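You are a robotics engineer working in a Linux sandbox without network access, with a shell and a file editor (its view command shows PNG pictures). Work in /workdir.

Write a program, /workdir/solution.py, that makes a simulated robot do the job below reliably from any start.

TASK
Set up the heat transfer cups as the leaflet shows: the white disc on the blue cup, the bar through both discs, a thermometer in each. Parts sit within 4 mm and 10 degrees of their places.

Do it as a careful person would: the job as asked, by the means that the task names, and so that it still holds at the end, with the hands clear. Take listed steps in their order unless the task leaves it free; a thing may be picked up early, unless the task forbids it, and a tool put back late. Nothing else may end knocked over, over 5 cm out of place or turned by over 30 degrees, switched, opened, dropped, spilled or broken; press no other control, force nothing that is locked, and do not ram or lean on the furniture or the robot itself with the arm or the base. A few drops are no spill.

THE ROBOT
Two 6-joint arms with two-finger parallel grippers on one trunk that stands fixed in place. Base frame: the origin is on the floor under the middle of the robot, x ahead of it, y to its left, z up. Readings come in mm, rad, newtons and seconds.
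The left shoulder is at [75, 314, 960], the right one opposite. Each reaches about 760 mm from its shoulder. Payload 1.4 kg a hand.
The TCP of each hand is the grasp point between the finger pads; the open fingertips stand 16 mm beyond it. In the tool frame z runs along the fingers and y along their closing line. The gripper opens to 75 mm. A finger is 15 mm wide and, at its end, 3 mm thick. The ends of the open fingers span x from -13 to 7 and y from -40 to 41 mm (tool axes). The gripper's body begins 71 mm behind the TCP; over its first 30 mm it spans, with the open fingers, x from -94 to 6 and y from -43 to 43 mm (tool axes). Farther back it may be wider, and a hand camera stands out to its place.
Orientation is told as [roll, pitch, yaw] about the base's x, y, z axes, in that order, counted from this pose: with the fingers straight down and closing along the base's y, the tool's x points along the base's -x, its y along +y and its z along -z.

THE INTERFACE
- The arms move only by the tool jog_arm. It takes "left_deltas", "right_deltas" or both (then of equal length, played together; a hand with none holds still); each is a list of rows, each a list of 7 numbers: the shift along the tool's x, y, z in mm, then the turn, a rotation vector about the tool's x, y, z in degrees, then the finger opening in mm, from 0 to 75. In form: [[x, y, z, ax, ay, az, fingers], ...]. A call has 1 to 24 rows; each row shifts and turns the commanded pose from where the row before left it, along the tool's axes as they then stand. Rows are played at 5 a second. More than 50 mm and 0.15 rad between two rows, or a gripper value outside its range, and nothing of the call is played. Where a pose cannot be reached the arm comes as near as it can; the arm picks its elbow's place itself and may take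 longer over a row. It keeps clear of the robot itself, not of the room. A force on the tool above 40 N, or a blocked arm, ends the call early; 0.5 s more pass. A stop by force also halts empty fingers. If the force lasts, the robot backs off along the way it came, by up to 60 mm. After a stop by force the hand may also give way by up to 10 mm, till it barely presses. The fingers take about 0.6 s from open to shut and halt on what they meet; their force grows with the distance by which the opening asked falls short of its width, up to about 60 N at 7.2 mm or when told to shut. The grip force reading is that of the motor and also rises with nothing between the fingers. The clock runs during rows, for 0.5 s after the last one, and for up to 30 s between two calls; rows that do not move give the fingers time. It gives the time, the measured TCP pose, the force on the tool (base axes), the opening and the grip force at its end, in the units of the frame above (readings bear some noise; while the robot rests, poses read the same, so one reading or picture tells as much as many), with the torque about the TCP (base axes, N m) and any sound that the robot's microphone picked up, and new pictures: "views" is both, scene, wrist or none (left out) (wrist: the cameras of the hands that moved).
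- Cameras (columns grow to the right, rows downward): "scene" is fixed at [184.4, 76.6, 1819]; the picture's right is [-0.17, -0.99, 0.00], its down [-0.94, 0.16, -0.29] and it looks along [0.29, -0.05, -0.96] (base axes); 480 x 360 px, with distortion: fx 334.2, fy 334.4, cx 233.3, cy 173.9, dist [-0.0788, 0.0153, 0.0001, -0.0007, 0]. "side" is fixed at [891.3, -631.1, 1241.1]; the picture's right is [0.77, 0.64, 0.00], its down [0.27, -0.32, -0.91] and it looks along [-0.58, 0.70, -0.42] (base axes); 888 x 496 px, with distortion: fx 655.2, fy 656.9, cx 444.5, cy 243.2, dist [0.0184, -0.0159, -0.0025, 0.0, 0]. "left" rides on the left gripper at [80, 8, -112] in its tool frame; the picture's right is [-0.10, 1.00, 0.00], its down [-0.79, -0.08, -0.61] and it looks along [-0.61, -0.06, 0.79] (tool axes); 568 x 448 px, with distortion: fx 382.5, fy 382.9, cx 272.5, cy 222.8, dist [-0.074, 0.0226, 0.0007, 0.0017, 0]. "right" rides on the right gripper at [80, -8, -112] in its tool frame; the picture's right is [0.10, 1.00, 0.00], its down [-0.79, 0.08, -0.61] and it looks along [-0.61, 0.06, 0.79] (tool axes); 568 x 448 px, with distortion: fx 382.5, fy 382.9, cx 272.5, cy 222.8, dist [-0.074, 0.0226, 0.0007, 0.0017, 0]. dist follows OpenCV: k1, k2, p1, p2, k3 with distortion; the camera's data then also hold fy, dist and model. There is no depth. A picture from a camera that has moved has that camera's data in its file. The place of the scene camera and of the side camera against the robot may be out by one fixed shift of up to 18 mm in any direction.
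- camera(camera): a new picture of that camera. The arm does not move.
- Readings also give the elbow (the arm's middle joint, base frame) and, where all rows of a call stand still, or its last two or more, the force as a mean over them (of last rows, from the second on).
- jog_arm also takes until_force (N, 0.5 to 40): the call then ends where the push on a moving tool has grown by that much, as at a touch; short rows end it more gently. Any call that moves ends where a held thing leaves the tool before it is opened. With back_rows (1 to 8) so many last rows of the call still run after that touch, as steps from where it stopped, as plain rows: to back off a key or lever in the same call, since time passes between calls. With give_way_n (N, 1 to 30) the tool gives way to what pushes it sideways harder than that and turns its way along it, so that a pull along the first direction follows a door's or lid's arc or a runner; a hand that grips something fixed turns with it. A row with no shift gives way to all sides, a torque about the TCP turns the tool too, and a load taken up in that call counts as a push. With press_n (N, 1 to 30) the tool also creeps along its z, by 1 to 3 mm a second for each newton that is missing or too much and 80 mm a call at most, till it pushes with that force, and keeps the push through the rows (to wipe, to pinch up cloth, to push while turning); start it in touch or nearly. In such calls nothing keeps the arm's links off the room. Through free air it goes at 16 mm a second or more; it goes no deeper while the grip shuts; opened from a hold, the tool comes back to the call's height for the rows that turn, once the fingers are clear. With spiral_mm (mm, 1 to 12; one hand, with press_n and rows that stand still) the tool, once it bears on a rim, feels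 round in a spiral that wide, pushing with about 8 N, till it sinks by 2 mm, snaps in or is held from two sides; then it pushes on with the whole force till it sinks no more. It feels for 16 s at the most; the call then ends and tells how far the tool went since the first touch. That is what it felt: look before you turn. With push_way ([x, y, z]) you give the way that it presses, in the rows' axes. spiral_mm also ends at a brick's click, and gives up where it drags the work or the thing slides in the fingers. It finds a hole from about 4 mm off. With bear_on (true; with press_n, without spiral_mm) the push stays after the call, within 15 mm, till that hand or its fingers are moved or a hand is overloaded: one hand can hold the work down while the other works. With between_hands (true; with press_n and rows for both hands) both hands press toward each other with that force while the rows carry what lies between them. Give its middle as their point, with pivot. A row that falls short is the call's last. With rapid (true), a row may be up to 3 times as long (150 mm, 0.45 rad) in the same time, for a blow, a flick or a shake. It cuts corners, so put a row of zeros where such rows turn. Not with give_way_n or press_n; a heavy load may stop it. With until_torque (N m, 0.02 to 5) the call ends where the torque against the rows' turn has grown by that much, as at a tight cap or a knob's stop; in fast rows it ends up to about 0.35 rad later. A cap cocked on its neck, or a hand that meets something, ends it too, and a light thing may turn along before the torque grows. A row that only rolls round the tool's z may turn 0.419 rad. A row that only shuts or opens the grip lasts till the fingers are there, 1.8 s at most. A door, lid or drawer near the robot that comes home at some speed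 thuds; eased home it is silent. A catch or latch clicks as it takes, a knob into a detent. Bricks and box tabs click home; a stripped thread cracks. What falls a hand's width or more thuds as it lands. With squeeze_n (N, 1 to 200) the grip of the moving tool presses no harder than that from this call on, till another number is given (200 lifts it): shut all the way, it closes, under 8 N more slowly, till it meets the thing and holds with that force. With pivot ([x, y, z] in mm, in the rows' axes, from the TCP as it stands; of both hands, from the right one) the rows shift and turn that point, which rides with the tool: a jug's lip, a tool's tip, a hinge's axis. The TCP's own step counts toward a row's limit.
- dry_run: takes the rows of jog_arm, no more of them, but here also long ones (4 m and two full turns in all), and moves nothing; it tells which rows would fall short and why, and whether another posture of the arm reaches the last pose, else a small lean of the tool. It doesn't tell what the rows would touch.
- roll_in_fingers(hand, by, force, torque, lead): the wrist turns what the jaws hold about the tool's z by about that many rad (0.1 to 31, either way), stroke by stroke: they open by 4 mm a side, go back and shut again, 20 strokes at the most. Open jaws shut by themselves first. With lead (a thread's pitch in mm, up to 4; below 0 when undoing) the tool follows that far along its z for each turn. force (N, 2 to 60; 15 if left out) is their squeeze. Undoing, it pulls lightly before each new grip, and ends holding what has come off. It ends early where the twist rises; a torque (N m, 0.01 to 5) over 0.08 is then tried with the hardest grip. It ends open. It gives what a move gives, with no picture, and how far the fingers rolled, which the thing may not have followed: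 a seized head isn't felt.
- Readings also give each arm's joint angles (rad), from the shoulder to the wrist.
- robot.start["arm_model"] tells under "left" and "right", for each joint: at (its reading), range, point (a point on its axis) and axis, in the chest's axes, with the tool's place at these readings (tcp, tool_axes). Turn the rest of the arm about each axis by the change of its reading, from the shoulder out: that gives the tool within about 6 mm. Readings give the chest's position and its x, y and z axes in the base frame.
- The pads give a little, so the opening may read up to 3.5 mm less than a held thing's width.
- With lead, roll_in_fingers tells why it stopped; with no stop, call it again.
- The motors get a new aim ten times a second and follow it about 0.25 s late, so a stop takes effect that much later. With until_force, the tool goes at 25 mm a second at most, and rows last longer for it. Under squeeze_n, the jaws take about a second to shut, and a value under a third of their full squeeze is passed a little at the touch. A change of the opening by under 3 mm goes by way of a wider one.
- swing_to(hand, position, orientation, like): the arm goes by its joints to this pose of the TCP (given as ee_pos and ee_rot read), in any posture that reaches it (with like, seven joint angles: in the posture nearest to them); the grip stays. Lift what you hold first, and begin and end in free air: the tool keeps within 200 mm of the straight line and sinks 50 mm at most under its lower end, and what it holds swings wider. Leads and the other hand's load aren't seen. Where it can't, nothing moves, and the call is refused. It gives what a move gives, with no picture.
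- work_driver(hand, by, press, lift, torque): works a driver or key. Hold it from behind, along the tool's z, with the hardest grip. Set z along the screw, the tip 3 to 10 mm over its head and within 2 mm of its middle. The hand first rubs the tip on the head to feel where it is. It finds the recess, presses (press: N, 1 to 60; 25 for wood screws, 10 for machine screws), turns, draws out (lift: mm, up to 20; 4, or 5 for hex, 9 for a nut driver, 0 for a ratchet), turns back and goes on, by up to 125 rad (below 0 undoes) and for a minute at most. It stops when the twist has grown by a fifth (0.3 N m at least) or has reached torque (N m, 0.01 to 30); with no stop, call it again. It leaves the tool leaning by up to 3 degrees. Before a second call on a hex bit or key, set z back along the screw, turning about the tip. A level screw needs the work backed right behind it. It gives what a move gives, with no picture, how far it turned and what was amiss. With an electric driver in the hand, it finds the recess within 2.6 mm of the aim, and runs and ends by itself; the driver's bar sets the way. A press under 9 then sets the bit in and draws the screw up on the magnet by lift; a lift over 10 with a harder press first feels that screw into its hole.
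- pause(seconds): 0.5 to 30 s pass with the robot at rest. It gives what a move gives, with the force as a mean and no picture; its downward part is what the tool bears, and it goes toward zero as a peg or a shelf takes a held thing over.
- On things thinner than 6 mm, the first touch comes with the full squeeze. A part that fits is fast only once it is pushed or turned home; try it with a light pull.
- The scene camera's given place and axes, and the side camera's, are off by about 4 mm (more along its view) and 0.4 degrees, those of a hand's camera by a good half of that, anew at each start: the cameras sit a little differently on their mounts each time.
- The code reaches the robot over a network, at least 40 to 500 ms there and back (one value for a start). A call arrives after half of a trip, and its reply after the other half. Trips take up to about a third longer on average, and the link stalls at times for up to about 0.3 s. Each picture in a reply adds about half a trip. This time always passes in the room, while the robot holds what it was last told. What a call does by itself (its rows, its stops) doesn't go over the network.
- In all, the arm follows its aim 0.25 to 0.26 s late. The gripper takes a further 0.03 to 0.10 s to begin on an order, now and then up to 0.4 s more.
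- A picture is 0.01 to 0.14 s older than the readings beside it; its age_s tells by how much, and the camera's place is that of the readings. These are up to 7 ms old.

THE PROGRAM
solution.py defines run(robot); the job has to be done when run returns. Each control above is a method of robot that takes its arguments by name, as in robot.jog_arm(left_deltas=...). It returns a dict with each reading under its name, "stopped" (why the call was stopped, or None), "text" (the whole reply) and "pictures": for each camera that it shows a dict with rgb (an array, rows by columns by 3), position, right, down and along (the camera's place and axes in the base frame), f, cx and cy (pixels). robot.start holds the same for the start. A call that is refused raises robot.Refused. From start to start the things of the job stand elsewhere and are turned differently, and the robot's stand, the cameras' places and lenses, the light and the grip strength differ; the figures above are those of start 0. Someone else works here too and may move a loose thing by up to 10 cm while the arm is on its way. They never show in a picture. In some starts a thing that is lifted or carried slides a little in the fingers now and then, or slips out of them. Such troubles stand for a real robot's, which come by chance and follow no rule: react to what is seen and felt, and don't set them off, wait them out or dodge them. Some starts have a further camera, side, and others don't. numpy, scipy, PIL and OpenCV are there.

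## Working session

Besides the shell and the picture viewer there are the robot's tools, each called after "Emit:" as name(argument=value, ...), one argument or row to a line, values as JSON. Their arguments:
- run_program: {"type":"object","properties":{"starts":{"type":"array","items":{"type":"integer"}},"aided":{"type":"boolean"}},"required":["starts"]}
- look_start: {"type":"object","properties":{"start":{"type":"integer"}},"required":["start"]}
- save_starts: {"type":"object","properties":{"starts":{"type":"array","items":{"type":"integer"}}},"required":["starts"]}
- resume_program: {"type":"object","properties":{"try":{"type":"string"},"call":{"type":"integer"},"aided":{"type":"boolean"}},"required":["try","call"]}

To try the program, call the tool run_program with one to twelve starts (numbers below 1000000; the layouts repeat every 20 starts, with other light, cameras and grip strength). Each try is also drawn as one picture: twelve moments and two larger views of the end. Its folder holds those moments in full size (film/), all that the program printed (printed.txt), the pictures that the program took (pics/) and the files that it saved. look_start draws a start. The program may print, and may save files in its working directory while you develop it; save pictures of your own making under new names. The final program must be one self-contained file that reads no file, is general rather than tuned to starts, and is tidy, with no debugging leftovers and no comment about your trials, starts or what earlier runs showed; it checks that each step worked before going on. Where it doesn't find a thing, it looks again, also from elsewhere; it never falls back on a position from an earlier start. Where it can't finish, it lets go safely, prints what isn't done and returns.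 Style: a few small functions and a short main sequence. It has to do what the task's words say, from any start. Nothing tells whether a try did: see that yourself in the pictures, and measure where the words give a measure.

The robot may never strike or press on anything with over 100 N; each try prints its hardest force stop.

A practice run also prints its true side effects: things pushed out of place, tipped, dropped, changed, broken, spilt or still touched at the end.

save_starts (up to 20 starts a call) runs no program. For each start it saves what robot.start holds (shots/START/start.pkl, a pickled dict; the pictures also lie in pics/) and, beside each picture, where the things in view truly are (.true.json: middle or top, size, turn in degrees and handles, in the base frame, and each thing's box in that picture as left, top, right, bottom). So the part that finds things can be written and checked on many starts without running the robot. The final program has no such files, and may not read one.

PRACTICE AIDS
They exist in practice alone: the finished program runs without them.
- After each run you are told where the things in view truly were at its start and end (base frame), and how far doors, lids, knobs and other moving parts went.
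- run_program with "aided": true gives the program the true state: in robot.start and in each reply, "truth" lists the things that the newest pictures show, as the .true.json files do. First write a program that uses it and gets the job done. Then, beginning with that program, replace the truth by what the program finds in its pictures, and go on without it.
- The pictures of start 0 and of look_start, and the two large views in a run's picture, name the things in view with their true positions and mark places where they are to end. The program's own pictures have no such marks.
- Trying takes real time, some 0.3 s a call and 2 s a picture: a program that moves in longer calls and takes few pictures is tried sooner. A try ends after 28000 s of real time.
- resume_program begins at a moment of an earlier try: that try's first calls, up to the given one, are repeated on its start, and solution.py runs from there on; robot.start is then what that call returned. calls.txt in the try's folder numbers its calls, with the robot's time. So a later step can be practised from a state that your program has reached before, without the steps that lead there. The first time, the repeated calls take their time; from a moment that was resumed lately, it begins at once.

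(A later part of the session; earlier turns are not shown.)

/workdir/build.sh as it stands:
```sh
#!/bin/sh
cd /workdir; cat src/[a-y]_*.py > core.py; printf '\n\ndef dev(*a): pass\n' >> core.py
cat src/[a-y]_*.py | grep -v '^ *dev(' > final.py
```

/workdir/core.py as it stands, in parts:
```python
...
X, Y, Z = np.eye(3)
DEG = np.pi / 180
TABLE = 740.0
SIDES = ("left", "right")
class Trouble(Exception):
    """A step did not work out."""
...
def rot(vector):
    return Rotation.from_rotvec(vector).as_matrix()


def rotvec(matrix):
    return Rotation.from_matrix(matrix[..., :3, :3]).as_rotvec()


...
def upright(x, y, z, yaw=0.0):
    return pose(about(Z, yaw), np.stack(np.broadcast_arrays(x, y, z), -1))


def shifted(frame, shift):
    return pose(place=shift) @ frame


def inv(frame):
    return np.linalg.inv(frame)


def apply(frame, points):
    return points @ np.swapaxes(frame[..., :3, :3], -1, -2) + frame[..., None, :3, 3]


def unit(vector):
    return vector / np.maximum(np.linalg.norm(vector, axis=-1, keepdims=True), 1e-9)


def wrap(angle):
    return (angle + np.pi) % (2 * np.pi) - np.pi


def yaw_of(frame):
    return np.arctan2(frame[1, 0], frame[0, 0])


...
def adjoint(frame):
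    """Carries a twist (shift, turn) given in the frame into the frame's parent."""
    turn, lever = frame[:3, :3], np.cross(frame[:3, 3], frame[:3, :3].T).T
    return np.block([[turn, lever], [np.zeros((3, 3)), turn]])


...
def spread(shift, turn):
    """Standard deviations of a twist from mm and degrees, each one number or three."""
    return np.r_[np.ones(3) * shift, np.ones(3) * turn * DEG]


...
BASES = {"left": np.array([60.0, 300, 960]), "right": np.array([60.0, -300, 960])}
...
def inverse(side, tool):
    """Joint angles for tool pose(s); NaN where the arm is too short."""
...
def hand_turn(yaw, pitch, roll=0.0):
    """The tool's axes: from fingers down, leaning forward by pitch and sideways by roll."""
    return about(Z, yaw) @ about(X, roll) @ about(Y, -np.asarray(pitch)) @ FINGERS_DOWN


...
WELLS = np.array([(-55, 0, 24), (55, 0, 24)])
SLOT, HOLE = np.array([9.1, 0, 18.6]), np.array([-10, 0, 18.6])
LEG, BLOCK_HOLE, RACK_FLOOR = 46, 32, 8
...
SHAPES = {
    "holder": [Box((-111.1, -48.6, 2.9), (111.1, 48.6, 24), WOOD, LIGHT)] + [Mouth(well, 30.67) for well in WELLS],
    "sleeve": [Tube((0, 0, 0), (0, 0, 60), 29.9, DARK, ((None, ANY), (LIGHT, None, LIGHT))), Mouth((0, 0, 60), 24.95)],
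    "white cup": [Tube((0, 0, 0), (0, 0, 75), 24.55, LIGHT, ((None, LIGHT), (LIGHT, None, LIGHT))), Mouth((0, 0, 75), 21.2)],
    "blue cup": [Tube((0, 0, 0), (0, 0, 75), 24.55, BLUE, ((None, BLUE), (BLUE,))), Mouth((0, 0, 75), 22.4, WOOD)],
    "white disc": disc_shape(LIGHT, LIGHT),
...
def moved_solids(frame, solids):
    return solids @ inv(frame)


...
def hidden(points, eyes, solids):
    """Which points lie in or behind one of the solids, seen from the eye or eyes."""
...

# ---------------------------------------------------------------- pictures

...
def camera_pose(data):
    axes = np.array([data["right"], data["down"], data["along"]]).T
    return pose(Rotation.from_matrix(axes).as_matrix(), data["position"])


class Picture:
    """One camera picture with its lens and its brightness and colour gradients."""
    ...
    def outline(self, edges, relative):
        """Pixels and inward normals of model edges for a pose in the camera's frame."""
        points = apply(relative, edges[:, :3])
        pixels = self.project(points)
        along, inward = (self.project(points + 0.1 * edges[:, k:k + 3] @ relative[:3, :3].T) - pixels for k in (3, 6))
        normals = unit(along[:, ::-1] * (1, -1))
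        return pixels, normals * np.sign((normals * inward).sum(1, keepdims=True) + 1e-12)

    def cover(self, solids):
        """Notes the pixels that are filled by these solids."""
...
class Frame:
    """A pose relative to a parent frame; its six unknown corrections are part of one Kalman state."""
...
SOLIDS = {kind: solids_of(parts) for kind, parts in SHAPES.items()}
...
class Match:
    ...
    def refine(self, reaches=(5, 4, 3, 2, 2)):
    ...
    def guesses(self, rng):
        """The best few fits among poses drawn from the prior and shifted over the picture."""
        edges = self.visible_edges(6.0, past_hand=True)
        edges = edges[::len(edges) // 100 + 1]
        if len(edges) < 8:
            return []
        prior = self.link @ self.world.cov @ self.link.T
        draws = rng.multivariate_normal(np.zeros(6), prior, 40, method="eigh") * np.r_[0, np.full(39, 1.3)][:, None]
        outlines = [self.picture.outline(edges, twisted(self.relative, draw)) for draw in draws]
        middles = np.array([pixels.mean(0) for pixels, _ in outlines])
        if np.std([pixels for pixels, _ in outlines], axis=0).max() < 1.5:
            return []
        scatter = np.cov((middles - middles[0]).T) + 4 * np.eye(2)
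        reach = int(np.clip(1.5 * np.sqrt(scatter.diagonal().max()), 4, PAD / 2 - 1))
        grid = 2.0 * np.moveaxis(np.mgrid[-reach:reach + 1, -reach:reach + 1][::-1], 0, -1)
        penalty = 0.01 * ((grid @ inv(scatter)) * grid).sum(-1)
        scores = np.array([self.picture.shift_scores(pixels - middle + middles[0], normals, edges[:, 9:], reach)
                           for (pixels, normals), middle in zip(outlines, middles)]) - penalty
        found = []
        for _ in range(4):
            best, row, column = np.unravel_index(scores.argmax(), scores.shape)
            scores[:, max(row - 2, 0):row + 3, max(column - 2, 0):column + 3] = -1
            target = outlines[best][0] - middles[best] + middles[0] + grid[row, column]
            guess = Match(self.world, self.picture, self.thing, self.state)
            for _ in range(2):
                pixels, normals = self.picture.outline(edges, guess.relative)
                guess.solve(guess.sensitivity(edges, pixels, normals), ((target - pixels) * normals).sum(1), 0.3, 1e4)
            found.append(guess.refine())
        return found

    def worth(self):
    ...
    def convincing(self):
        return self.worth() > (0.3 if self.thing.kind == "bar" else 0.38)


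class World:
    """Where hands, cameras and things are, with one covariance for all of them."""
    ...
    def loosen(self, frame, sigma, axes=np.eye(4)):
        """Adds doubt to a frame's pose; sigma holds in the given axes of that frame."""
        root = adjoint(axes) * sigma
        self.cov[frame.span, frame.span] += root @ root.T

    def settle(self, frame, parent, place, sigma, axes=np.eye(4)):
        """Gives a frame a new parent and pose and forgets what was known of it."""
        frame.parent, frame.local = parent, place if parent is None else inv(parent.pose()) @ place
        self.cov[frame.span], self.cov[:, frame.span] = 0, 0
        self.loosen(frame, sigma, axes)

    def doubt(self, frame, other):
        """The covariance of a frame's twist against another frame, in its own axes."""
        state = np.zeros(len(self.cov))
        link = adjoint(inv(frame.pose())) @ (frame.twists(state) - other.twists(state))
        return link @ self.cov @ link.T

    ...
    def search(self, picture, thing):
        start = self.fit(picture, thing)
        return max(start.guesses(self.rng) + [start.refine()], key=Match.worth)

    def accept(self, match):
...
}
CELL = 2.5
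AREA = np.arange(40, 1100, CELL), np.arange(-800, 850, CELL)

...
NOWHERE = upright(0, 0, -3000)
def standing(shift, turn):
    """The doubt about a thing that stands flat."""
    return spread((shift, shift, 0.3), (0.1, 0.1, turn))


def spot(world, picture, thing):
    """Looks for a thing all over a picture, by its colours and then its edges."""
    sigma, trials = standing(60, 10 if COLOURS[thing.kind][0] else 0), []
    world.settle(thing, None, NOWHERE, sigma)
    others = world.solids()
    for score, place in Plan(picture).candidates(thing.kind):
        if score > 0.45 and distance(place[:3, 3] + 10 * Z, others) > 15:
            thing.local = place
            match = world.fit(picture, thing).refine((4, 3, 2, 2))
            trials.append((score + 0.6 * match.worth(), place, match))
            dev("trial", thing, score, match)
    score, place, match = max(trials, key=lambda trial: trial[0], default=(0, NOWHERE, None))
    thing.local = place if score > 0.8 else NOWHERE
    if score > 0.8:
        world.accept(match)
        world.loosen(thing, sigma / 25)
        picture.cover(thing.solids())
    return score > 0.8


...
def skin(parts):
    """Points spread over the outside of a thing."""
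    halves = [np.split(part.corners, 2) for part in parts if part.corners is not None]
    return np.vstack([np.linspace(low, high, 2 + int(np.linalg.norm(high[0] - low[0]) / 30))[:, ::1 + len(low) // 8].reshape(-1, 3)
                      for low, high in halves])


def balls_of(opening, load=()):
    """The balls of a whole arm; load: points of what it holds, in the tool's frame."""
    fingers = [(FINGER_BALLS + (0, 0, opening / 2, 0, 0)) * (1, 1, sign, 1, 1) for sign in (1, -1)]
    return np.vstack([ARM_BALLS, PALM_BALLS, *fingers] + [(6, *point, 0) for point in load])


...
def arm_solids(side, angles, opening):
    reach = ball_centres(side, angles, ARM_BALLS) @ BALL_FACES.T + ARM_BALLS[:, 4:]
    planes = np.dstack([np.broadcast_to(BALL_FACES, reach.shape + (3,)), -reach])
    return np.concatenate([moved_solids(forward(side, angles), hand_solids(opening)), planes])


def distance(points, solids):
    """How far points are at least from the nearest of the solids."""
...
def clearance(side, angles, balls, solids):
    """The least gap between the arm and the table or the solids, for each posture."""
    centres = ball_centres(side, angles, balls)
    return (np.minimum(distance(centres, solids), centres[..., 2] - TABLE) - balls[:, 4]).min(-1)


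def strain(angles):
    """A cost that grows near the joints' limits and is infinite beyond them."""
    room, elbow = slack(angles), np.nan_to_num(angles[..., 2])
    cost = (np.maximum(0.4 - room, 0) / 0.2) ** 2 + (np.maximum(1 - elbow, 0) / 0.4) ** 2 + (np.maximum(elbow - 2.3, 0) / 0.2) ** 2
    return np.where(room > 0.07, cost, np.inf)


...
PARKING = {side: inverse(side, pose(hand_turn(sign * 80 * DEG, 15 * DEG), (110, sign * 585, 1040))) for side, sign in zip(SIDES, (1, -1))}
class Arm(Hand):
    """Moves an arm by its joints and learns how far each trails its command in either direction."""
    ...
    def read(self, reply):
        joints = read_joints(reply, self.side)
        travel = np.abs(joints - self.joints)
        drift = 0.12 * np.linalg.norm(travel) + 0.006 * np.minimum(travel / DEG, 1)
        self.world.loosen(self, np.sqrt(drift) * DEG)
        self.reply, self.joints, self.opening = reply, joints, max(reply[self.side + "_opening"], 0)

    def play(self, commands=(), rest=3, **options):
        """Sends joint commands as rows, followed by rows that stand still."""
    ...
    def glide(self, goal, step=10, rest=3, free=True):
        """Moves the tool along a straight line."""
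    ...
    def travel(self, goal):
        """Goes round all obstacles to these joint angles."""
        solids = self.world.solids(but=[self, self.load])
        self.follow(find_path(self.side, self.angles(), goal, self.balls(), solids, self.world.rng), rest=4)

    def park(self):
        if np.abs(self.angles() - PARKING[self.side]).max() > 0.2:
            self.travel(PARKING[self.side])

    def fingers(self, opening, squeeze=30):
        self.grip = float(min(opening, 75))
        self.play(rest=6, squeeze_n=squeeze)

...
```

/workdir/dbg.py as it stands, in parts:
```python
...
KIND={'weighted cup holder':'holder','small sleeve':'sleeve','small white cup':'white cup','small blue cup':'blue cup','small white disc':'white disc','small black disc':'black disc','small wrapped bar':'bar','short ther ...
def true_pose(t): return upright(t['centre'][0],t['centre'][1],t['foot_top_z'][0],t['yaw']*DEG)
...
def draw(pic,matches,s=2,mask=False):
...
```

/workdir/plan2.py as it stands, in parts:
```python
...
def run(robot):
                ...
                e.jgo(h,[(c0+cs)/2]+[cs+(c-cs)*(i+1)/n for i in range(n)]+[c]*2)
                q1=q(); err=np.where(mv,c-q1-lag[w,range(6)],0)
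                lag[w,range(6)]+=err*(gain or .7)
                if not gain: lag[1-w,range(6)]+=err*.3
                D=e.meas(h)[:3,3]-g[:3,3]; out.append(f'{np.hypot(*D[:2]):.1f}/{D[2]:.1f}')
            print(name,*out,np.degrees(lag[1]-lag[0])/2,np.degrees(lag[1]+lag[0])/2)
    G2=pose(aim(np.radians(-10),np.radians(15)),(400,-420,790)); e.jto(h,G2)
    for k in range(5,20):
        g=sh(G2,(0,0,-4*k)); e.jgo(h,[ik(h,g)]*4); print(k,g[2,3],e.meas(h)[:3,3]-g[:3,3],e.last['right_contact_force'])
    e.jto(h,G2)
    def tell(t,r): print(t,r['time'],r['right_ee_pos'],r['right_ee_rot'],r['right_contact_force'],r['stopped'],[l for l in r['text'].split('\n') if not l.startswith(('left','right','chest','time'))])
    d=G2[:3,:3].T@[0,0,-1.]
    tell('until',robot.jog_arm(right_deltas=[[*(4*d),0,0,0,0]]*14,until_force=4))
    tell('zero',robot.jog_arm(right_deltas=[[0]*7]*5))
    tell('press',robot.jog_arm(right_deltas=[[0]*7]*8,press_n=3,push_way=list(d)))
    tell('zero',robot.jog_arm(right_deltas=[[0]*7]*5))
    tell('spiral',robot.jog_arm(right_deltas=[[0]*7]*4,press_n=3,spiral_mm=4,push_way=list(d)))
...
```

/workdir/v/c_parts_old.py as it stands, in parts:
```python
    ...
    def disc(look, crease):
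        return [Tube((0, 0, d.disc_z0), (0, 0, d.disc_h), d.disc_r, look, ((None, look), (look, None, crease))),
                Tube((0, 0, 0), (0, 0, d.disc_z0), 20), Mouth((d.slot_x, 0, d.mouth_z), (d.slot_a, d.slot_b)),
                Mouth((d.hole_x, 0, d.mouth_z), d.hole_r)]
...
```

```bash
cd /workdir; export OMP_NUM_THREADS=1 OPENBLAS_NUM_THREADS=1; python - <<'E'
s=open('src/f_survey.py').read()
s=s.replace('''    thing.local = place if score > 0.8 else NOWHERE
    if score > 0.8:
''','''    found = score > ENOUGH.get(thing.kind, 1.0)
    thing.local = place if found else NOWHERE
    if found:
''').replace("    return score > 0.8\n","    return found\n")
s=s.replace('CELL = 2.5\n','ENOUGH = {"blue cup": 0.7, "sleeve": 1.09, "white cup": 1.05, "white disc": 1.1}\nCELL = 2.5\n')
open('src/f_survey.py','w').write(s)
s=open('src/e_world.py').read()
s=s.replace('''    def doubt(self''','''    def turn(self, frame, angle):
        """Turns a frame about its own z."""
        change = upright(0, 0, 0, angle)
        frame.local = frame.local @ change
        self.cov[frame.span] = adjoint(inv(change)) @ self.cov[frame.span]
        self.cov[:, frame.span] = self.cov[:, frame.span] @ adjoint(inv(change)).T

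    def doubt(self''')
open('src/e_world.py','w').write(s)
E
cat > src/i_look.py <<'E'


# ---------------------------------------------------------------- looking

SIGHT = np.array([-0.47, 0, 0.883])
VIEWS = np.array([(azimuth * DEG, dip * DEG, scale) for azimuth in range(0, 360, 12) for dip in (15, 27, 39, 51, 63, 75)
                  for scale in (1, 1.2, 1.5, 1.9)])
SWEEP = [(450, 250), (450, -250), (300, 0), (600, 0), (280, 420), (280, -380), (620, 380), (650, -330), (480, 560), (480, -540)]


class Bench:
    """The robot and what it knows of the kit."""

    def __init__(self, robot):
        self.robot, self.world = robot, World()
        self.arms = [Arm(self.world, robot, side) for side in SIDES]
        self.scene = Frame(self.world, None, camera_pose(robot.start["pictures"]["scene"]), spread(9, 0.4))
        self.table = Frame(self.world, None, upright(0, 0, TABLE), np.zeros(6))
        kinds = ("leaflet", "holder", "stand", "block", "blue cup", "white disc", "black disc", "sleeve", "sleeve", "white cup",
                 "bar", "thermometer", "thermometer")
        self.things = [Frame(self.world, None, NOWHERE, np.zeros(6), kind) for kind in kinds]
        self.holder, self.places, self.turned = self.find("holder")[0], [], set()
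        for part, rack, y in zip(self.things[-3:], self.find("stand", "block", "block"), (0, BLOCK_HOLE, -BLOCK_HOLE)):
            self.world.settle(part, rack, NOWHERE @ upright(0, y, RACK_FLOOR), spread((0.8, 0.8, 0.4), (2, 2 * bool(y), 1)))

    def find(self, *kinds):
        return [thing for kind in kinds for thing in self.things if thing.kind == kind]

    def other(self, arm):
        return self.arms[1 - self.arms.index(arm)]

    def nearest_arm(self, point):
        return min(self.arms, key=lambda arm: np.linalg.norm(point - BASES[arm.side]))

    def around(self, point, radius):
        """The things near a point, the broad and plain ones first."""
        return [thing for thing in self.things if thing.kind != "leaflet" and np.linalg.norm((thing.point() - point)[:2]) < radius]


def vantage(bench, arm, points, span, dip, past=(), cost=lambda azimuth: 0, solids=None):
    """Joint angles from which the hand camera sees the points, about span mm off and dip steep."""
    azimuths, dips, scales = VIEWS.T
    turns = hand_turn(azimuths, np.arccos(-SIGHT[0]) - dips)
    eyes = np.mean(points, axis=0) - span * scales[:, None] * (turns @ SIGHT)
    angles = inverse(arm.side, pose(turns, eyes - turns @ arm.camera.local[:3, 3]))
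    costs = strain(angles - arm.offsets) + ((dips - dip) / (22 * DEG)) ** 2 + 3 * (scales - 1) + cost(azimuths)
    fit = np.isfinite(costs)
    angles, eyes, costs = angles[fit], eyes[fit], costs[fit]
    gaps = clearance(arm.side, angles, arm.balls(), bench.world.solids(but=[arm]) if solids is None else solids)
    costs += np.where(gaps > 24, (np.maximum(55 - gaps, 0) / 15) ** 2, np.inf) + 0.3 * np.abs(angles - arm.angles()).sum(1)
    costs += 12 * hidden(np.array(points), eyes[:, None], bench.world.solids(but=[arm, *past])).mean(1)
    if not np.isfinite(costs).any():
        raise Trouble("the %s hand finds no place to look from" % arm.side)
    return angles[costs.argmin()]


def bearing(arm, point):
    """The direction in which a hand's camera sees a point."""
    sight = point - arm.camera.point()
    return np.arctan2(sight[1], sight[0])


def find_slot(bench, picture, disc):
    """Turns a disc's model until its slot and hole lie on those in the picture."""
    relative = bench.world.fit(picture, disc).relative
    edges = np.vstack([rows for part in SHAPES[disc.kind][2:] for rows in part.edges(1000 * Z, 2.0)])
    angles, scores = np.arange(0, 360, 6) * DEG, []
    for angle in angles:
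        pixels, normals = picture.outline(edges, relative @ upright(0, 0, 0, angle))
        inner, outer = (cv2.remap(picture.rgb, (pixels + k * normals)[None].astype(np.float32), None, cv2.INTER_LINEAR) for k in (2, -2))
        scores.append(np.tanh(np.log((outer.sum(2) + 9) / (inner.sum(2) + 9)) / 0.25).mean())
    best, scores = np.argmax(scores), np.array(scores)
    rival = scores[np.abs(wrap(angles - angles[best])) > 35 * DEG].max()
    dev("slot", disc, angles[best], scores[best], rival)
    if scores[best] < rival + 0.04:
        return False
    if disc not in bench.turned or abs(wrap(angles[best])) > 10 * DEG:
        bench.world.turn(disc, angles[best])
        bench.world.loosen(disc, spread(0, (0, 0, 5)))
        bench.turned.add(disc)
    return True


def look(bench, arm, things):
    """Fits things to a new picture of a hand's camera; gives the picture and those that fit."""
    world, picture, seen = bench.world, arm.picture(), []
    for thing in sorted(things, key=bench.things.index):
        match = world.search(picture, thing)
        if match.convincing() and "disc" in thing.kind and thing.parent is None:
            world.accept(match)
            if not find_slot(bench, picture, thing):
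                continue
            match = world.fit(picture, thing).refine()
        dev("match", match)
        if match.convincing():
            world.accept(match)
            seen.append(thing)
    dev("picture", bench, picture)
    return picture, seen


def inspect(bench, arm, thing, cost=lambda azimuth: 0):
    """Takes a hand to see a thing and its neighbours."""
    height = skin(SHAPES[thing.kind])[:, 2].max()
    points = [thing.point(share * height * Z) for share in (0.3, 0.6, 1)]
    bench.other(arm).park()
    arm.travel(vantage(bench, arm, points, 210 + 0.5 * height, (35 if height > 100 else 55) * DEG, [thing, thing.parent], cost))
    return look(bench, arm, bench.around(thing.point(), 170))


def survey(bench, things):
    """Finds things with the scene camera and, failing that, with the hands' cameras."""
    for arm in bench.arms:
        arm.park()
    for thing in things:
        thing.parent, thing.local = None, NOWHERE
    picture = Picture(bench.robot.camera(camera="scene")["pictures"]["scene"], bench.scene)
    for place in SWEEP + [None]:
        picture.cover(bench.world.solids(but=[picture.camera.parent]))
        things = [thing for thing in things if not spot(bench.world, picture, thing)]
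        dev("picture", bench, picture)
        if not things:
            return
        if place:
            point = bench.table.point((*place, 0))
            arm = bench.nearest_arm(point)
            bench.other(arm).park()
            arm.travel(vantage(bench, arm, [point], 420, 60 * DEG))
            picture = look(bench, arm, bench.around(point, 250))[0]
    raise Trouble("the %s is nowhere to be seen" % things[0].kind)


def locate(bench, arm, thing):
    """Sees a thing from near by; where it is not found, it is looked for anew."""
    base, tried = thing.parent or thing, []
    for attempt in range(5):
        picture, seen = inspect(bench, arm, thing, lambda azimuth: sum(4 * np.cos((azimuth - old) / 2) ** 16 for old in tried))
        if thing in seen:
            return picture
        tried.append(bearing(arm, thing.point()))
        if base not in seen and attempt % 2 == 0:
            survey(bench, [base])
    raise Trouble("the %s is not recognised" % thing.kind)


def read_label(bench):
    """Sees the holder with both hands, and turns its model so that the red label is at -y."""
    holder, votes = bench.holder, []
    faces = [np.array([(x, y, 13) for x in np.linspace(-100, 100, 41)]) for y in (-49, 49)]
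    for arm in 2 * bench.arms:
        picture, seen = inspect(bench, arm, holder, lambda azimuth: (1 + len(votes)) * np.cos(azimuth - yaw_of(holder.pose())) ** 2)
        if holder not in seen:
            picture = locate(bench, arm, holder)
        eye = (inv(holder.pose()) @ arm.camera.pose())[:3, 3]
        points = apply(holder.pose(), faces[int(eye[1] > 0)])
        colours = picture.colours(points[~hidden(points, arm.camera.point(), bench.world.solids(but=[arm, holder]))])
        plain = len(colours) > 8 and abs(eye[1]) > 49 + 0.15 * np.linalg.norm(eye)
        red = plain and np.mean(colours[:, 0] > 2.4 * colours[:, 1]) > 0.25
        dev("label", eye, colours)
        votes.append(plain * (1 + red) * (1 if red == (eye[1] < 0) else -1))
        if len(votes) > 1 and sum(votes):
            return bench.world.turn(holder, np.pi * (sum(votes) < 0))
    raise Trouble("the holder's label cannot be read")
E
cat > src/j_plan.py <<'E'


# ---------------------------------------------------------------- choosing a grip

# For each part: the height at which it is held, how deep in the fingers, and its width there.
HOLDS = {"sleeve": (48, 2, 60), "white cup": (68, 10, 49), "blue cup": (68, 10, 49), "white disc": (15, 10, 58),
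         "black disc": (15, 10, 58), "bar": (120, 4, 27), "thermometer": (184, 2, 7.3)}
PITCHES = np.array([-45, -30, -15, 0, 8, 16, 24, 32, 40, 48, 56, 64, 72, 80, 88]) * DEG
BAR_LEANS = np.array([(pitch, roll) for pitch in range(-45, 46, 15) for roll in range(-60, 61, 10)]) * DEG
STANDOFF, HOVER = 45, 22


class Seat:
    """Where a part goes: depth mm down openings, each a thing and a point on it; facing: a frame and a turn."""

    def __init__(self, openings, depth, facing=None):
        self.openings, self.depth, self.facing, self.spin = openings, depth, facing, 0.0
        self.base = openings[0][0]

    def pose(self, height=0.0):
        points = np.array([thing.point(point) for thing, point in self.openings])
        along = points[-1] - points[0]
        yaw = yaw_of(self.facing[0].pose()) + self.facing[1] if self.facing else np.arctan2(along[1], along[0])
        return upright(*points.mean(0) + (height - self.depth) * Z, yaw + self.spin)


def grips(kind):
    """The ways to hold a part, as tool poses in its frame and their costs; the second axis runs round it."""
    height, depth, _ = HOLDS[kind]
    if kind == "bar":
        yaws, (pitches, rolls) = np.array([0, np.pi]), BAR_LEANS.T[..., None]
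        costs = (pitches / 0.6) ** 2 + (rolls / 0.5) ** 2
    else:
        yaws, pitches, rolls = np.arange(0, 360, 15) * DEG, PITCHES[:, None], 0.0
        costs = ((pitches - 0.28) / 0.5) ** 2
    return pose(hand_turn(yaws, pitches, rolls), height * Z) @ pose(place=(3, 0, -depth)), costs + 0 * yaws


def open_width(kind):
    return min(75, HOLDS[kind][2] + 26)


def effort(bench, arm, part, place, tools, rise):
    """The cost of each way to hold a part at a place, to rise with it and to leave it."""
    tools = place @ tools
    angles = inverse(arm.side, np.array([tools, tools @ pose(place=-STANDOFF * Z), shifted(tools, rise * Z)]))
    costs = strain(angles - arm.offsets).max(0)
    fit = np.isfinite(costs)
    own = moved_solids(place, SOLIDS[part.kind][:2 if part.kind == "bar" else 0])
    balls, solids = balls_of(open_width(part.kind)), np.concatenate([bench.world.solids(but=[part, *bench.arms]), own])
    tips = balls[:, 4] < 15
    gaps = np.minimum(clearance(arm.side, angles[:, fit], balls[~tips], solids), 4 * clearance(arm.side, angles[:, fit], balls[tips], solids)).min(0)
    costs[fit] += np.where(gaps > 4, (np.maximum(24 - gaps, 0) / 10) ** 2, np.inf)
    return costs


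def rise_of(part):
    """How far a part is lifted to come clear of its rack."""
    return 25 + {"bar": 22, "thermometer": 37}.get(part.kind, 10)


def seat_effort(bench, arm, part, seat, tools):
    seat.spin = 0.0
    costs = effort(bench, arm, part, seat.pose(), tools, seat.depth + HOVER)
    return costs if seat.facing else costs.min(1, keepdims=True)


def free_spots(bench, part):
    """Some empty places on the table, between those where the kit lay."""
    pairs = np.array(bench.places)[bench.world.rng.integers(len(bench.places), size=(200, 2))]
    spots = pairs[:, 0] + bench.world.rng.random((200, 1)) * (pairs[:, 1] - pairs[:, 0])
    gaps = np.min([distance(spots + height * Z, bench.world.solids(but=[part, *bench.arms])) for height in (15, 90)], axis=0)
    spots = spots[gaps > 62]
    return spots[np.linalg.norm(spots[:, :2] - (380, 0), axis=1).argsort()][:40:4]


def plan_move(bench, part, seat, arms):
    """The arm and grip that take a part to its seat, or else to a stop on the table: (arm, grip, seat)."""
    tools, costs = grips(part.kind)
    taking = {arm: costs + effort(bench, arm, part, part.pose(), tools, rise_of(part)) for arm in arms}
    seating = {arm: seat_effort(bench, arm, part, seat, tools) for arm in bench.arms}
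    options = [(taking[arm] + seating[arm], arm, seat) for arm in arms]
    if min(total.min() for total, _, _ in options) > 7 and part.kind not in ("bar", "thermometer"):
        for point in free_spots(bench, part):
            there = {arm: effort(bench, arm, part, upright(*point), tools, 35) for arm in bench.arms}
            for steps in range(0, tools.shape[1], 1 if seat.facing else tools.shape[1]):
                turned = {arm: np.roll(there[arm], -steps, 1) for arm in bench.arms}
                onward = min((costs + turned[arm] + seating[arm]).min() for arm in bench.arms)
                stop = Seat([(bench.table, point - TABLE * Z)], 0, seat.facing and (bench.table, steps * 15 * DEG))
                options += [(taking[arm] + (turned[arm] if seat.facing else turned[arm].min(1, keepdims=True)) + onward + 5, arm, stop)
                            for arm in arms]
    total, arm, target = min(options, key=lambda option: option[0].min())
    if not np.isfinite(total.min()):
        raise Trouble("the %s is out of reach" % part.kind)
    best = np.unravel_index(total.argmin(), total.shape)
    dev("plan", part, arm, tools[best], total.min(), target is seat)
    return arm, tools[best], target


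def choose_spin(bench, arm, part, seat):
    """Picks the turn about the upright in which a held part is best put down."""
    spins = np.radians([0] if seat.facing else [0, 180] if part.kind == "bar" else range(0, 360, 10))
    seat.spin = 0.0
    costs = effort(bench, arm, part, seat.pose(), upright(0, 0, 0, spins) @ inv(part.local), seat.depth + HOVER)
    if not np.isfinite(costs.min()):
        raise Trouble("the %s cannot be brought to its place" % part.kind)
    turns = inverse(arm.side, seat.pose() @ upright(0, 0, 0, spins) @ inv(part.local))[:, 4:]
    seat.spin = spins[np.nanargmin(costs + (turns ** 2).sum(1))]
E
cat > src/k_hands.py <<'E'


# ---------------------------------------------------------------- taking and putting

SEARCH = [(0, 0), (0, 0), (1, 0), (-0.5, 0.9), (-0.5, -0.9), (-2, 0), (1, 1.7), (1, -1.7)]


def home_in(arm, goal, points, tolerance, tries=8):
    """Corrects the tool's pose until these points of it are within tolerance, sideways, of their goal."""
    for _ in range(tries):
        miss = apply(goal, points) - apply(arm.pose(), points)
        if np.linalg.norm(miss * (1, 1, 0.4), axis=1).max() < tolerance:
            return
        arm.glide(goal, step=6, rest=2)


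def holds(arm, part):
    return HOLDS[part.kind][2] - 5.5 < arm.opening < HOLDS[part.kind][2] + 5


def take_hold(bench, arm, part):
    """Shuts the fingers, which centre the part and square it up."""
    arm.fingers(0)
    dev("grip", arm, part)
    if not holds(arm, part):
        raise Trouble("the fingers missed the %s" % part.kind)
    held, middle = inv(arm.pose()) @ part.pose(), HOLDS[part.kind][0] * Z
    axis = held[:3, 0 if part.kind == "bar" else 2]
    turn = rot(np.cross(axis, unit(axis * (1, 0, 1)))) @ held[:3, :3]
    held = pose(turn, apply(held, middle[None])[0] * (1, 0, 1) - turn @ middle)
    bench.world.settle(part, arm, arm.pose() @ held, spread((1.5, 0.7, 1.5), (1, 2.5, 1.5)), pose(turn.T, middle))
    if part.kind == "bar":
        bench.world.loosen(part, spread(0, (5, 0, 0)), pose(place=middle))
    arm.load = part


def pick_up(bench, part, seat):
    """Takes a part from where it stands; gives the arm and the place that it can be brought to."""
    arm = bench.nearest_arm(part.point())
    locate(bench, arm, part)
    arm, grip, target = plan_move(bench, part, seat, bench.arms)
    bench.other(arm).park()
    arm.fingers(open_width(part.kind))
    back = pose(place=-STANDOFF * Z)
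    arm.travel(inverse(arm.side, part.pose() @ grip @ back))
    for _ in range(3):
        before = part.pose()
        if part not in look(bench, arm, bench.around(part.point(), 110))[1]:
            raise Trouble("the %s is not where it was" % part.kind)
        if np.linalg.norm(rotvec(inv(before) @ part.pose())) > 15 * DEG:
            raise Trouble("the %s has been turned" % part.kind)
        if np.linalg.norm((part.pose() @ grip @ back - arm.pose())[:3, 3]) < 6:
            break
        arm.glide(part.pose() @ grip @ back)
    home_in(arm, part.pose() @ grip @ pose(place=-24 * Z), np.zeros((1, 3)), 2, tries=3)
    arm.glide(part.pose() @ grip, step=5)
    home_in(arm, part.pose() @ grip, np.zeros((1, 3)), 1.2, tries=3)
    take_hold(bench, arm, part)
    arm.glide(shifted(arm.pose(), rise_of(part) * Z), step=6)
    return arm, target


def see_load(bench, arm, part, others=()):
    """Checks that a part is still held and finds how it lies in the fingers."""
    axes = pose(part.local[:3, :3].T, HOLDS[part.kind][0] * Z)
    for sigma in (spread((0.7, 0.1, 0.7), (0.2, 1, 0.2)), spread((5, 0.5, 5), (1, 10, 5))):
        if not holds(arm, part):
            raise Trouble("the %s has slipped out of the fingers" % part.kind)
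        bench.world.loosen(part, sigma, axes)
        if part in look(bench, arm, [part, *others])[1]:
            return


def watch(bench, arm, part, seat, bearings):
    """Lets the other hand see the part and its seat from a new side."""
    helper, mouth = bench.other(arm), seat.pose(seat.depth)
    points = apply(mouth, np.array([(x, 0, z) for x in ((-LEG, LEG) if part.kind == "bar" else (0,)) for z in (2, 20, 50)]))
    seated = arm_solids(arm.side, inverse(arm.side, seat.pose() @ inv(part.local)), open_width(part.kind))
    helper.travel(vantage(bench, helper, points, 190, 40 * DEG, [part, seat.base],
                          lambda azimuth: sum(6 * np.cos(azimuth - old) ** 4 for old in bearings[-2:]),
                          np.concatenate([bench.world.solids(but=[helper]), seated])))
    bearings.append(bearing(helper, points[0]))
    return part in look(bench, helper, bench.around(points[0], 135))[1]


def lower(arm, part, seat, aside):
    """Lets a part down step by step until it is held up; gives its height above the seat."""
    height = (part.point() - seat.pose()[:3, 3])[2]
    while height > -12:
        height -= 4 if height > seat.depth - 8 or height < 8 else 8
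        arm.glide(shifted(seat.pose(height), aside) @ inv(part.local), step=4, rest=2, free=False)
        reached = (part.point() - seat.pose()[:3, 3])[2]
        dev("lower", arm, part, seat, height)
        if reached > height + 5.5:
            break
    return reached


def let_go(bench, arm, part, base):
    """Opens the fingers without a jerk and draws them back."""
    arm.play([arm.joints])
    place = part.pose()
    arm.fingers(open_width(part.kind))
    bench.world.settle(part, base, place, spread((1, 1, 2), (1.5, 1.5, 2)))
    arm.load = None
    arm.glide(arm.pose() @ pose(place=-STANDOFF * Z), step=6)


def put_in(bench, arm, part, seat):
    """Brings a held part to its seat and lets it down into it."""
    choose_spin(bench, arm, part, seat)
    arm.travel(inverse(arm.side, seat.pose(seat.depth + HOVER) @ inv(part.local)))
    neighbours = [thing for thing in bench.around(seat.pose()[:3, 3], 135) if thing is not part]
    see_load(bench, arm, part, neighbours)
    tall = part.kind in ("bar", "thermometer")
    feet = np.array([(x, 0, 0) for x in ((-LEG, LEG) if part.kind == "bar" else (-10, 10))])
    bearings = [] if tall else [bearing(arm, part.point())]
    for attempt, (x, y) in enumerate(SEARCH):
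        aside = np.array([x, y, 0.0])
        home_in(arm, shifted(seat.pose(seat.depth + 7), aside) @ inv(part.local), apply(part.local, feet), 2, tries=2)
        see_load(bench, arm, part, neighbours)
        for _ in range(2 if tall and attempt == 0 else tall or attempt > 0):
            watch(bench, arm, part, seat, bearings)
        home_in(arm, shifted(seat.pose(seat.depth + 4), aside) @ inv(part.local), apply(part.local, feet), 0.6 if seat.depth else 3)
        dev("hover", bench, arm, part, seat)
        left = lower(arm, part, seat, aside)
        if left < min(4, 0.5 * seat.depth + 3):
            break
        arm.glide(shifted(arm.pose(), (seat.depth + 7 - left) * Z), step=4, free=False)
    else:
        raise Trouble("the %s does not go in" % part.kind)
    let_go(bench, arm, part, None if seat.base is bench.table else seat.base)
    look(bench, arm, [part, *neighbours])
    dev("placed", bench, part, seat)


def fit_part(bench, part, seat):
    while True:
        arm, target = pick_up(bench, part, seat)
        see_load(bench, arm, part)
        put_in(bench, arm, part, target)
        if target is seat:
            return
E
cat > src/m_main.py <<'E'


# ---------------------------------------------------------------- the job

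def steps_of(bench):
    """The leaflet's steps as (part, seat); the cold side is the holder's -x, the hot side its +x."""
    sleeves = sorted(bench.find("sleeve"), key=lambda sleeve: (inv(bench.holder.pose()) @ sleeve.pose())[0, 3])
    cups, discs = bench.find("white cup", "blue cup"), bench.find("black disc", "white disc")
    right = BASES[bench.nearest_arm(bench.find("block")[0].point()).side]
    sides = sorted((0, 1), key=lambda i: -np.linalg.norm(bench.holder.point(WELLS[i]) - right))
    thermometers = sorted(bench.find("thermometer"), key=lambda thing: np.linalg.norm(thing.point() - right))
    return ([(sleeves[i], Seat([(bench.holder, WELLS[i])], 12)) for i in sides]
            + [(cups[i], Seat([(sleeves[i], 60 * Z)], 56)) for i in sides]
            + [(discs[i], Seat([(cups[i], 75 * Z)], 8.2, (bench.holder, np.pi * i))) for i in sides]
            + [(bench.find("bar")[0], Seat([(disc, SLOT) for disc in discs], 82))]
            + [(thermometer, Seat([(discs[i], HOLE)], 82)) for thermometer, i in zip(thermometers, sides)])


def run(robot):
    bench = Bench(robot)
    survey(bench, bench.things[:-3])
    bench.places = [thing.point() for thing in bench.things[1:-3]]
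    read_label(bench)
    for part, seat in steps_of(bench):
        fit_part(bench, part, seat)
    for arm in bench.arms:
        arm.park()
E
./build.sh
cat > devrun.py <<'E'
"""development wrapper: logging, overlays, checkpoints"""
import sys,os,pickle,time,traceback
os.environ['OMP_NUM_THREADS']=os.environ['OPENBLAS_NUM_THREADS']='1'
import core
from core import *
from dbg import draw
np.set_printoptions(precision=1,suppress=True,linewidth=170)
LOG=open('log.txt','w',buffering=1)
def say(*a): print(*a,file=LOG)
S=dict(calls=0,n=0,ms=[],t=0,truth=None)
class Spy:
    def __init__(s,r): s.r=r; s.start=r.start; s.Refused=r.Refused
    def __getattr__(s,k):
        f=getattr(s.r,k)
        def g(**kw):
            S['calls']+=1; r=f(**kw); S['t']=r.get('time',S['t'])
            if r.get('truth'): S['truth']=r['truth']
            ex=[l for l in r['text'].split('\n') if l and not l.startswith(('left','right','chest','time','truth'))]
            if (ex and k!='camera' and not r['pictures']) or r.get('stopped') or 'sound' in r['text']: say('  TEXT',S['calls'],r.get('stopped'),ex)
            return r
        return g
class P(pickle.Pickler):
    def persistent_id(s,o): return 'robot' if isinstance(o,Spy) else None
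def save(name,obj):
    with open(name,'wb') as f: P(f).dump(obj)
def load(name,robot=None):
    class U(pickle.Unpickler):
        def persistent_load(s,p): return robot
    return U(open(name,'rb')).load()
def rel(part,seat):
    D=inv(seat.pose())@part.pose(); return f'xyz {(part.pose()-seat.pose())[:3,3]} rot {rotvec(D)/DEG}'
def dev(t,*a):
    if t=='fit': a[0].debug=a[1:]
    elif t=='match': S['ms'].append(a[0])
    elif t=='picture':
        b,pic=a; S['n']+=1; ms=S['ms']; S['ms']=[]
        cv2.imwrite(f'o{S["n"]:03d}.jpg',draw(pic,ms,2)[::-1,::-1] if pic.camera.parent else draw(pic,ms,2,True),[1,88])
        say(f'pic {S["n"]} c{S["calls"]} t{S["t"]:.0f}',getattr(pic.camera.parent,'side','scene'),'|'.join(f'{m.thing.kind} {m.quality:.2f} n{m.count} s{m.surprise:.0f}'+('' if m.convincing() else ' NO') for m in ms if m.count>11))
    elif t=='slot': say(f'  slot {a[0].kind} {a[1]/DEG:.0f} {a[2]:.2f}/{a[3]:.2f}')
    elif t=='label': say('  label',a[0],len(a[1]),np.median(a[1],0) if len(a[1]) else '')
    elif t=='plan':
        part,arm,g,c,direct=a; say(f'PLAN {part.kind} {part.point()} yaw {yaw_of(part.pose())/DEG:.0f} {arm.side} z {g[:3,2]*100} cost {c:.1f}', 'direct' if direct else 'RELAY')
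    elif t=='grip':
        arm,part=a; say(f'  grip {part.kind} c{S["calls"]} opening {arm.opening} force',arm.reply[arm.side+'_gripper_force'],'point',apply(inv(arm.pose())@part.pose(),HOLDS[part.kind][0]*Z[None])[0],'offsets',arm.offsets/DEG)
    elif t=='hover':
        b,arm,part,seat=a; say(f'  hover c{S["calls"]}',rel(part,seat),'sd',np.sqrt(b.world.doubt(part,seat.base).diagonal()[:3])*10,'/10 point',apply(part.local,HOLDS[part.kind][0]*Z[None])[0])
    elif t=='lower':
        arm,part,seat,h=a; say(f'    lower {h:.1f}',rel(part,seat),'F',np.array(arm.reply[arm.side+'_contact_force']))
    elif t=='placed': say('PLACED',a[1].kind,rel(a[1],a[2]),'at',a[1].point())
    elif t=='trial': pass
    else: say(' ',t,*a)
core.dev=dev
def run(robot,resume=None,until=99):
    spy=Spy(robot); t0=time.time(); bench=None
    try:
        if resume:
            bench,steps,first,S['calls']=load(resume,spy)
        else:
            bench=Bench(spy); survey(bench,bench.things[:-3]); bench.places=[t.point() for t in bench.things[1:-3]]; read_label(bench); steps=steps_of(bench); first=0
            say('FOUND',*[f'{t.kind} {t.point()[:2]} {yaw_of(t.pose())/DEG:.0f};' for t in bench.things])
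        for i in range(first,min(until,len(steps))):
            save(f'step{i}.pkl',(bench,steps,i,S['calls'])); say(f'=== STEP {i} after call {S["calls"]} t {S["t"]:.0f} real {time.time()-t0:.0f}')
            fit_part(bench,*steps[i])
        for arm in bench.arms: arm.park()
        print('done')
    except Exception as e:
        say(traceback.format_exc()); print('FAILED',repr(e)); save('fail.pkl',bench)
    print(f'real {time.time()-t0:.0f} cpu {time.process_time():.0f}')
E
cat > solution.py <<'E'
import sys
sys.path.insert(0,'/workdir')
import devrun
def run(robot): devrun.run(robot,until=2)
E
cat > t8.py <<'E'
# offline planning check on true layouts
from dbg import *
import core,tr,sys
class R: pass
def bench_of(i):
    r=R(); r.start=pickle.load(open(f'shots/{i}/start.pkl','rb')); b=Bench(r); T=tr.things(i); used=set()
    pic=Picture(r.start['pictures']['scene'],b.scene); spot(b.world,pic,b.things[0])
    for th in b.things[1:-3]:
        t=[k for k,t in enumerate(T) if KIND.get(t['name'])==th.kind and k not in used][0]; used.add(t); b.world.settle(th,None,true_pose(T[t]),standing(1,1))
    b.places=[t.point() for t in b.things[1:-3]]
    for a in b.arms: a.joints=PARKING[a.side]
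    return b
if __name__=='__main__':
  for i in map(int,sys.argv[1:]):
    b=bench_of(i); out=f'{i}'; t0=time.time()
    def dev(t,*a):
        global out
        if t=='plan':
            z=a[2][:3,2]; out+=f' {a[0].kind[:2]}{a[0].kind[-3]}:{a[1].side[0]}{np.degrees(np.arccos(-z[2])):.0f}/{a[3]:.0f}'+('' if a[4] else 'R')
    core.dev=dev
    for part,seat in steps_of(b):
        try:
            for k in range(4):
                arm,g,tg=plan_move(b,part,seat,b.arms); b.world.settle(part,None,tg.pose(),np.zeros(6))
                if tg is seat: break
        except Trouble as e: out+=f' {part.kind}:XX'; b.world.settle(part,None,seat.pose(),np.zeros(6))
    print(out,f'{time.time()-t0:.0f}s',flush=True)
E
(python t8.py 0 1 2 3 4 5 6 7 8 9 > v/o1 & python t8.py 10 11 12 13 14 15 16 17 18 19 > v/o2; wait); cat v/o1 v/o2
```

```text
0 sle:l24/0 sle:l16/0 blc:r40/1 whc:l24/0 whi:r16/5R whi:l24/0 bli:l16/0 bab:r52/4 tht:r72/4 tht:r88/7 0s
1 sle:l24/0 sle:l16/0 blc:l24/0 whc:l16/0 whi:r48/11R whi:l24/0 bli:l15/2 bab:l57/4 tht:r56/2 tht:r64/3 0s
2 sle:l24/0 sle:l16/0 blc:r56/3 whc:l16/0 whi:r16/5R whi:l32/0 bli:l16/0 bab:l40/3 tht:l64/3 tht:r48/1 0s
3 sle:l24/0 sle:l16/0 whc:l24/0 blc:r16/0 bli:l40/3 whi:r32/1 bab:r25/1 tht:r32/0 tht:r32/0 0s
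4 sle:l16/0 sle:l32/0 whc:r32/0 blc:r16/0 bli:l16/0 whi:r16/0 bab:r18/1 tht:r40/1 tht:r40/1 0s
5 sle:l16/0 sle:l24/0 blc:l24/0 whc:l16/0 whi:r8/6R whi:r32/0 bli:l16/0 bab:r33/1 tht:r48/2 tht:r32/0 0s
6 sle:l24/0 sle:l16/0 blc:r24/2 whc:l16/0 whi:l32/0 bli:l8/0 bab:l40/2 tht:r32/0 tht:r24/0 0s
7 sle:l32/0 sle:l16/0 whc:l32/0 blc:r16/0 bli:l16/5R bli:r24/0 white disc:XX bab:r25/1 tht:r40/1 tht:r32/0 1s
8 sle:l16/0 sle:l15/1 whc:l16/0 blc:r24/6R blc:l16/0 bli:l16/0 whi:r32/5R whi:l16/0 bab:l33/2 thermometer:XX tht:r80/5 0s
9 sle:l40/1 sle:l16/0 whc:l24/0 blc:l48/1 bli:l32/0 whi:r32/1 bab:r40/2 tht:r48/1 tht:r40/1 0s
10 sle:r24/0 sle:l16/0 blc:r32/0 whc:l16/0 whi:r32/1 bli:l48/10R bli:l16/0 bab:r46/2 tht:r48/1 tht:r40/1 0s
11 sle:l16/0 sle:l16/0 blc:l16/0 whc:l24/0 whi:r32/0 bli:l16/0 bab:r25/1 tht:r48/1 tht:r32/0 0s
12 sle:l24/0 sle:l16/0 blc:r24/2 whc:l16/0 whi:l24/0 bli:l16/0 bab:r30/1 tht:r40/1 tht:r32/0 0s
13 sle:l16/0 sle:l24/0 whc:l32/1 blc:r32/0 bli:l16/0 whi:l24/0 bab:l41/2 tht:r64/3 tht:r48/1 0s
14 sle:l40/1 sle:l8/0 blc:r32/1 whc:l16/0 whi:l16/0 bli:l16/0 bab:l33/2 tht:r48/2 tht:r32/0 0s
15 sle:l16/0 sle:r40/1 blc:r48/2 whc:l24/0 whi:l40/4 bli:l24/0 bab:l36/1 tht:r64/3 tht:r64/3 0s
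16 sle:l16/0 sle:r16/0 whc:l16/0 blc:r16/0 bli:l32/0 whi:r15/2 bab:r20/1 tht:r32/0 tht:r40/1 0s
17 sle:l16/0 sle:l16/0 blc:l16/0 whc:l16/0 whi:r32/2 bli:l16/0 bab:l31/1 tht:r32/1 tht:r48/1 0s
18 sle:l16/0 sle:r32/1 whc:l16/0 blc:r16/0 bli:l16/0 whi:l24/1 bab:r18/1 tht:r40/1 tht:r32/0 0s
19 sle:l16/0 sle:l16/0 blc:r32/1 whc:l32/0 whi:l24/0 bli:l16/0 bab:r25/1 tht:r40/1 tht:r40/1 0s
```

```bash
cd /workdir; cat > solution.py <<'E'
import sys
sys.path.insert(0,'/workdir')
import devrun
def run(robot): devrun.run(robot)
E
```

```text
(no output)
```

Emit:
run_program(
  starts=[58],
)

```text
start 58: the program ran to its end; ended at 382 s after 130 calls; force stops 0; side effects: none; picture: runs/009_start58/film.png
truly, at the start (base frame, mm): weighted cup holder middle [372.0, 40.0, 752.0], turned -109.0 degrees; small sleeve middle [534.0, 194.0, 770.0], turned -177.0 degrees; small white cup middle [375.0, 219.0, 777.0], turned -141.0 degrees; small black disc middle [539.0, 445.0, 749.0], turned -106.0 degrees; small sleeve middle [244.0, 250.0, 770.0], turned 71.0 degrees; small blue cup middle [354.0, -152.0, 777.0], turned 95.0 degrees; small white disc middle [520.0, 33.0, 749.0], turned 178.0 degrees; small wrapped bar middle [548.0, -147.0, 812.0], turned -81.0 degrees; short thermometer middle [505.0, -302.0, 848.0], turned -113.0 degrees; short thermometer middle [565.0, -325.0, 848.0], turned -113.0 degrees; green and blue rung middle [245.0, -590.0, 753.0], turned -176.0 degrees; thumb nut middle [385.0, -590.0, 749.0], turned -90.0 degrees; green and blue rung middle [245.0, -665.0, 753.0], turned -4.0 degrees; red and yellow rung middle [400.0, -665.0, 753.0], turned 3.0 degrees; drilled block middle [535.0, -311.0, 762.0], turned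 -113.0 degrees; red and yellow rung middle [245.0, -740.0, 753.0], turned 6.0 degrees
truly, at the end (base frame, mm): weighted cup holder middle [372.0, 40.0, 752.0], turned -109.0 degrees; small sleeve middle [390.0, 91.0, 780.0], turned 156.0 degrees; small white cup middle [389.0, 91.0, 793.0], turned -171.0 degrees; small black disc middle [539.0, 445.0, 749.0], turned -106.0 degrees; small sleeve middle [355.0, -11.0, 780.0], turned 22.0 degrees; small blue cup middle [432.0, -147.0, 777.0], turned 94.0 degrees; small white disc middle [520.0, 33.0, 749.0], turned 178.0 degrees; small wrapped bar middle [548.0, -147.0, 812.0], turned -81.0 degrees; short thermometer middle [505.0, -302.0, 848.0], turned -113.0 degrees; short thermometer middle [565.0, -325.0, 848.0], turned -113.0 degrees; bar stand middle [548.0, -147.0, 755.0], turned -81.0 degrees; drilled block middle [535.0, -311.0, 762.0], turned -113.0 degrees; loupe middle [290.0, 670.0, 751.0], turned -70.0 degrees; stopwatch middle [404.0, 674.0, 748.0], turned -105.0 degrees; heat transfer leaflet middle [764.0, -41.0, 873.0], turned -107.0 degrees
FAILED Trouble('the blue cup is not where it was')
real 220 cpu 29
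```

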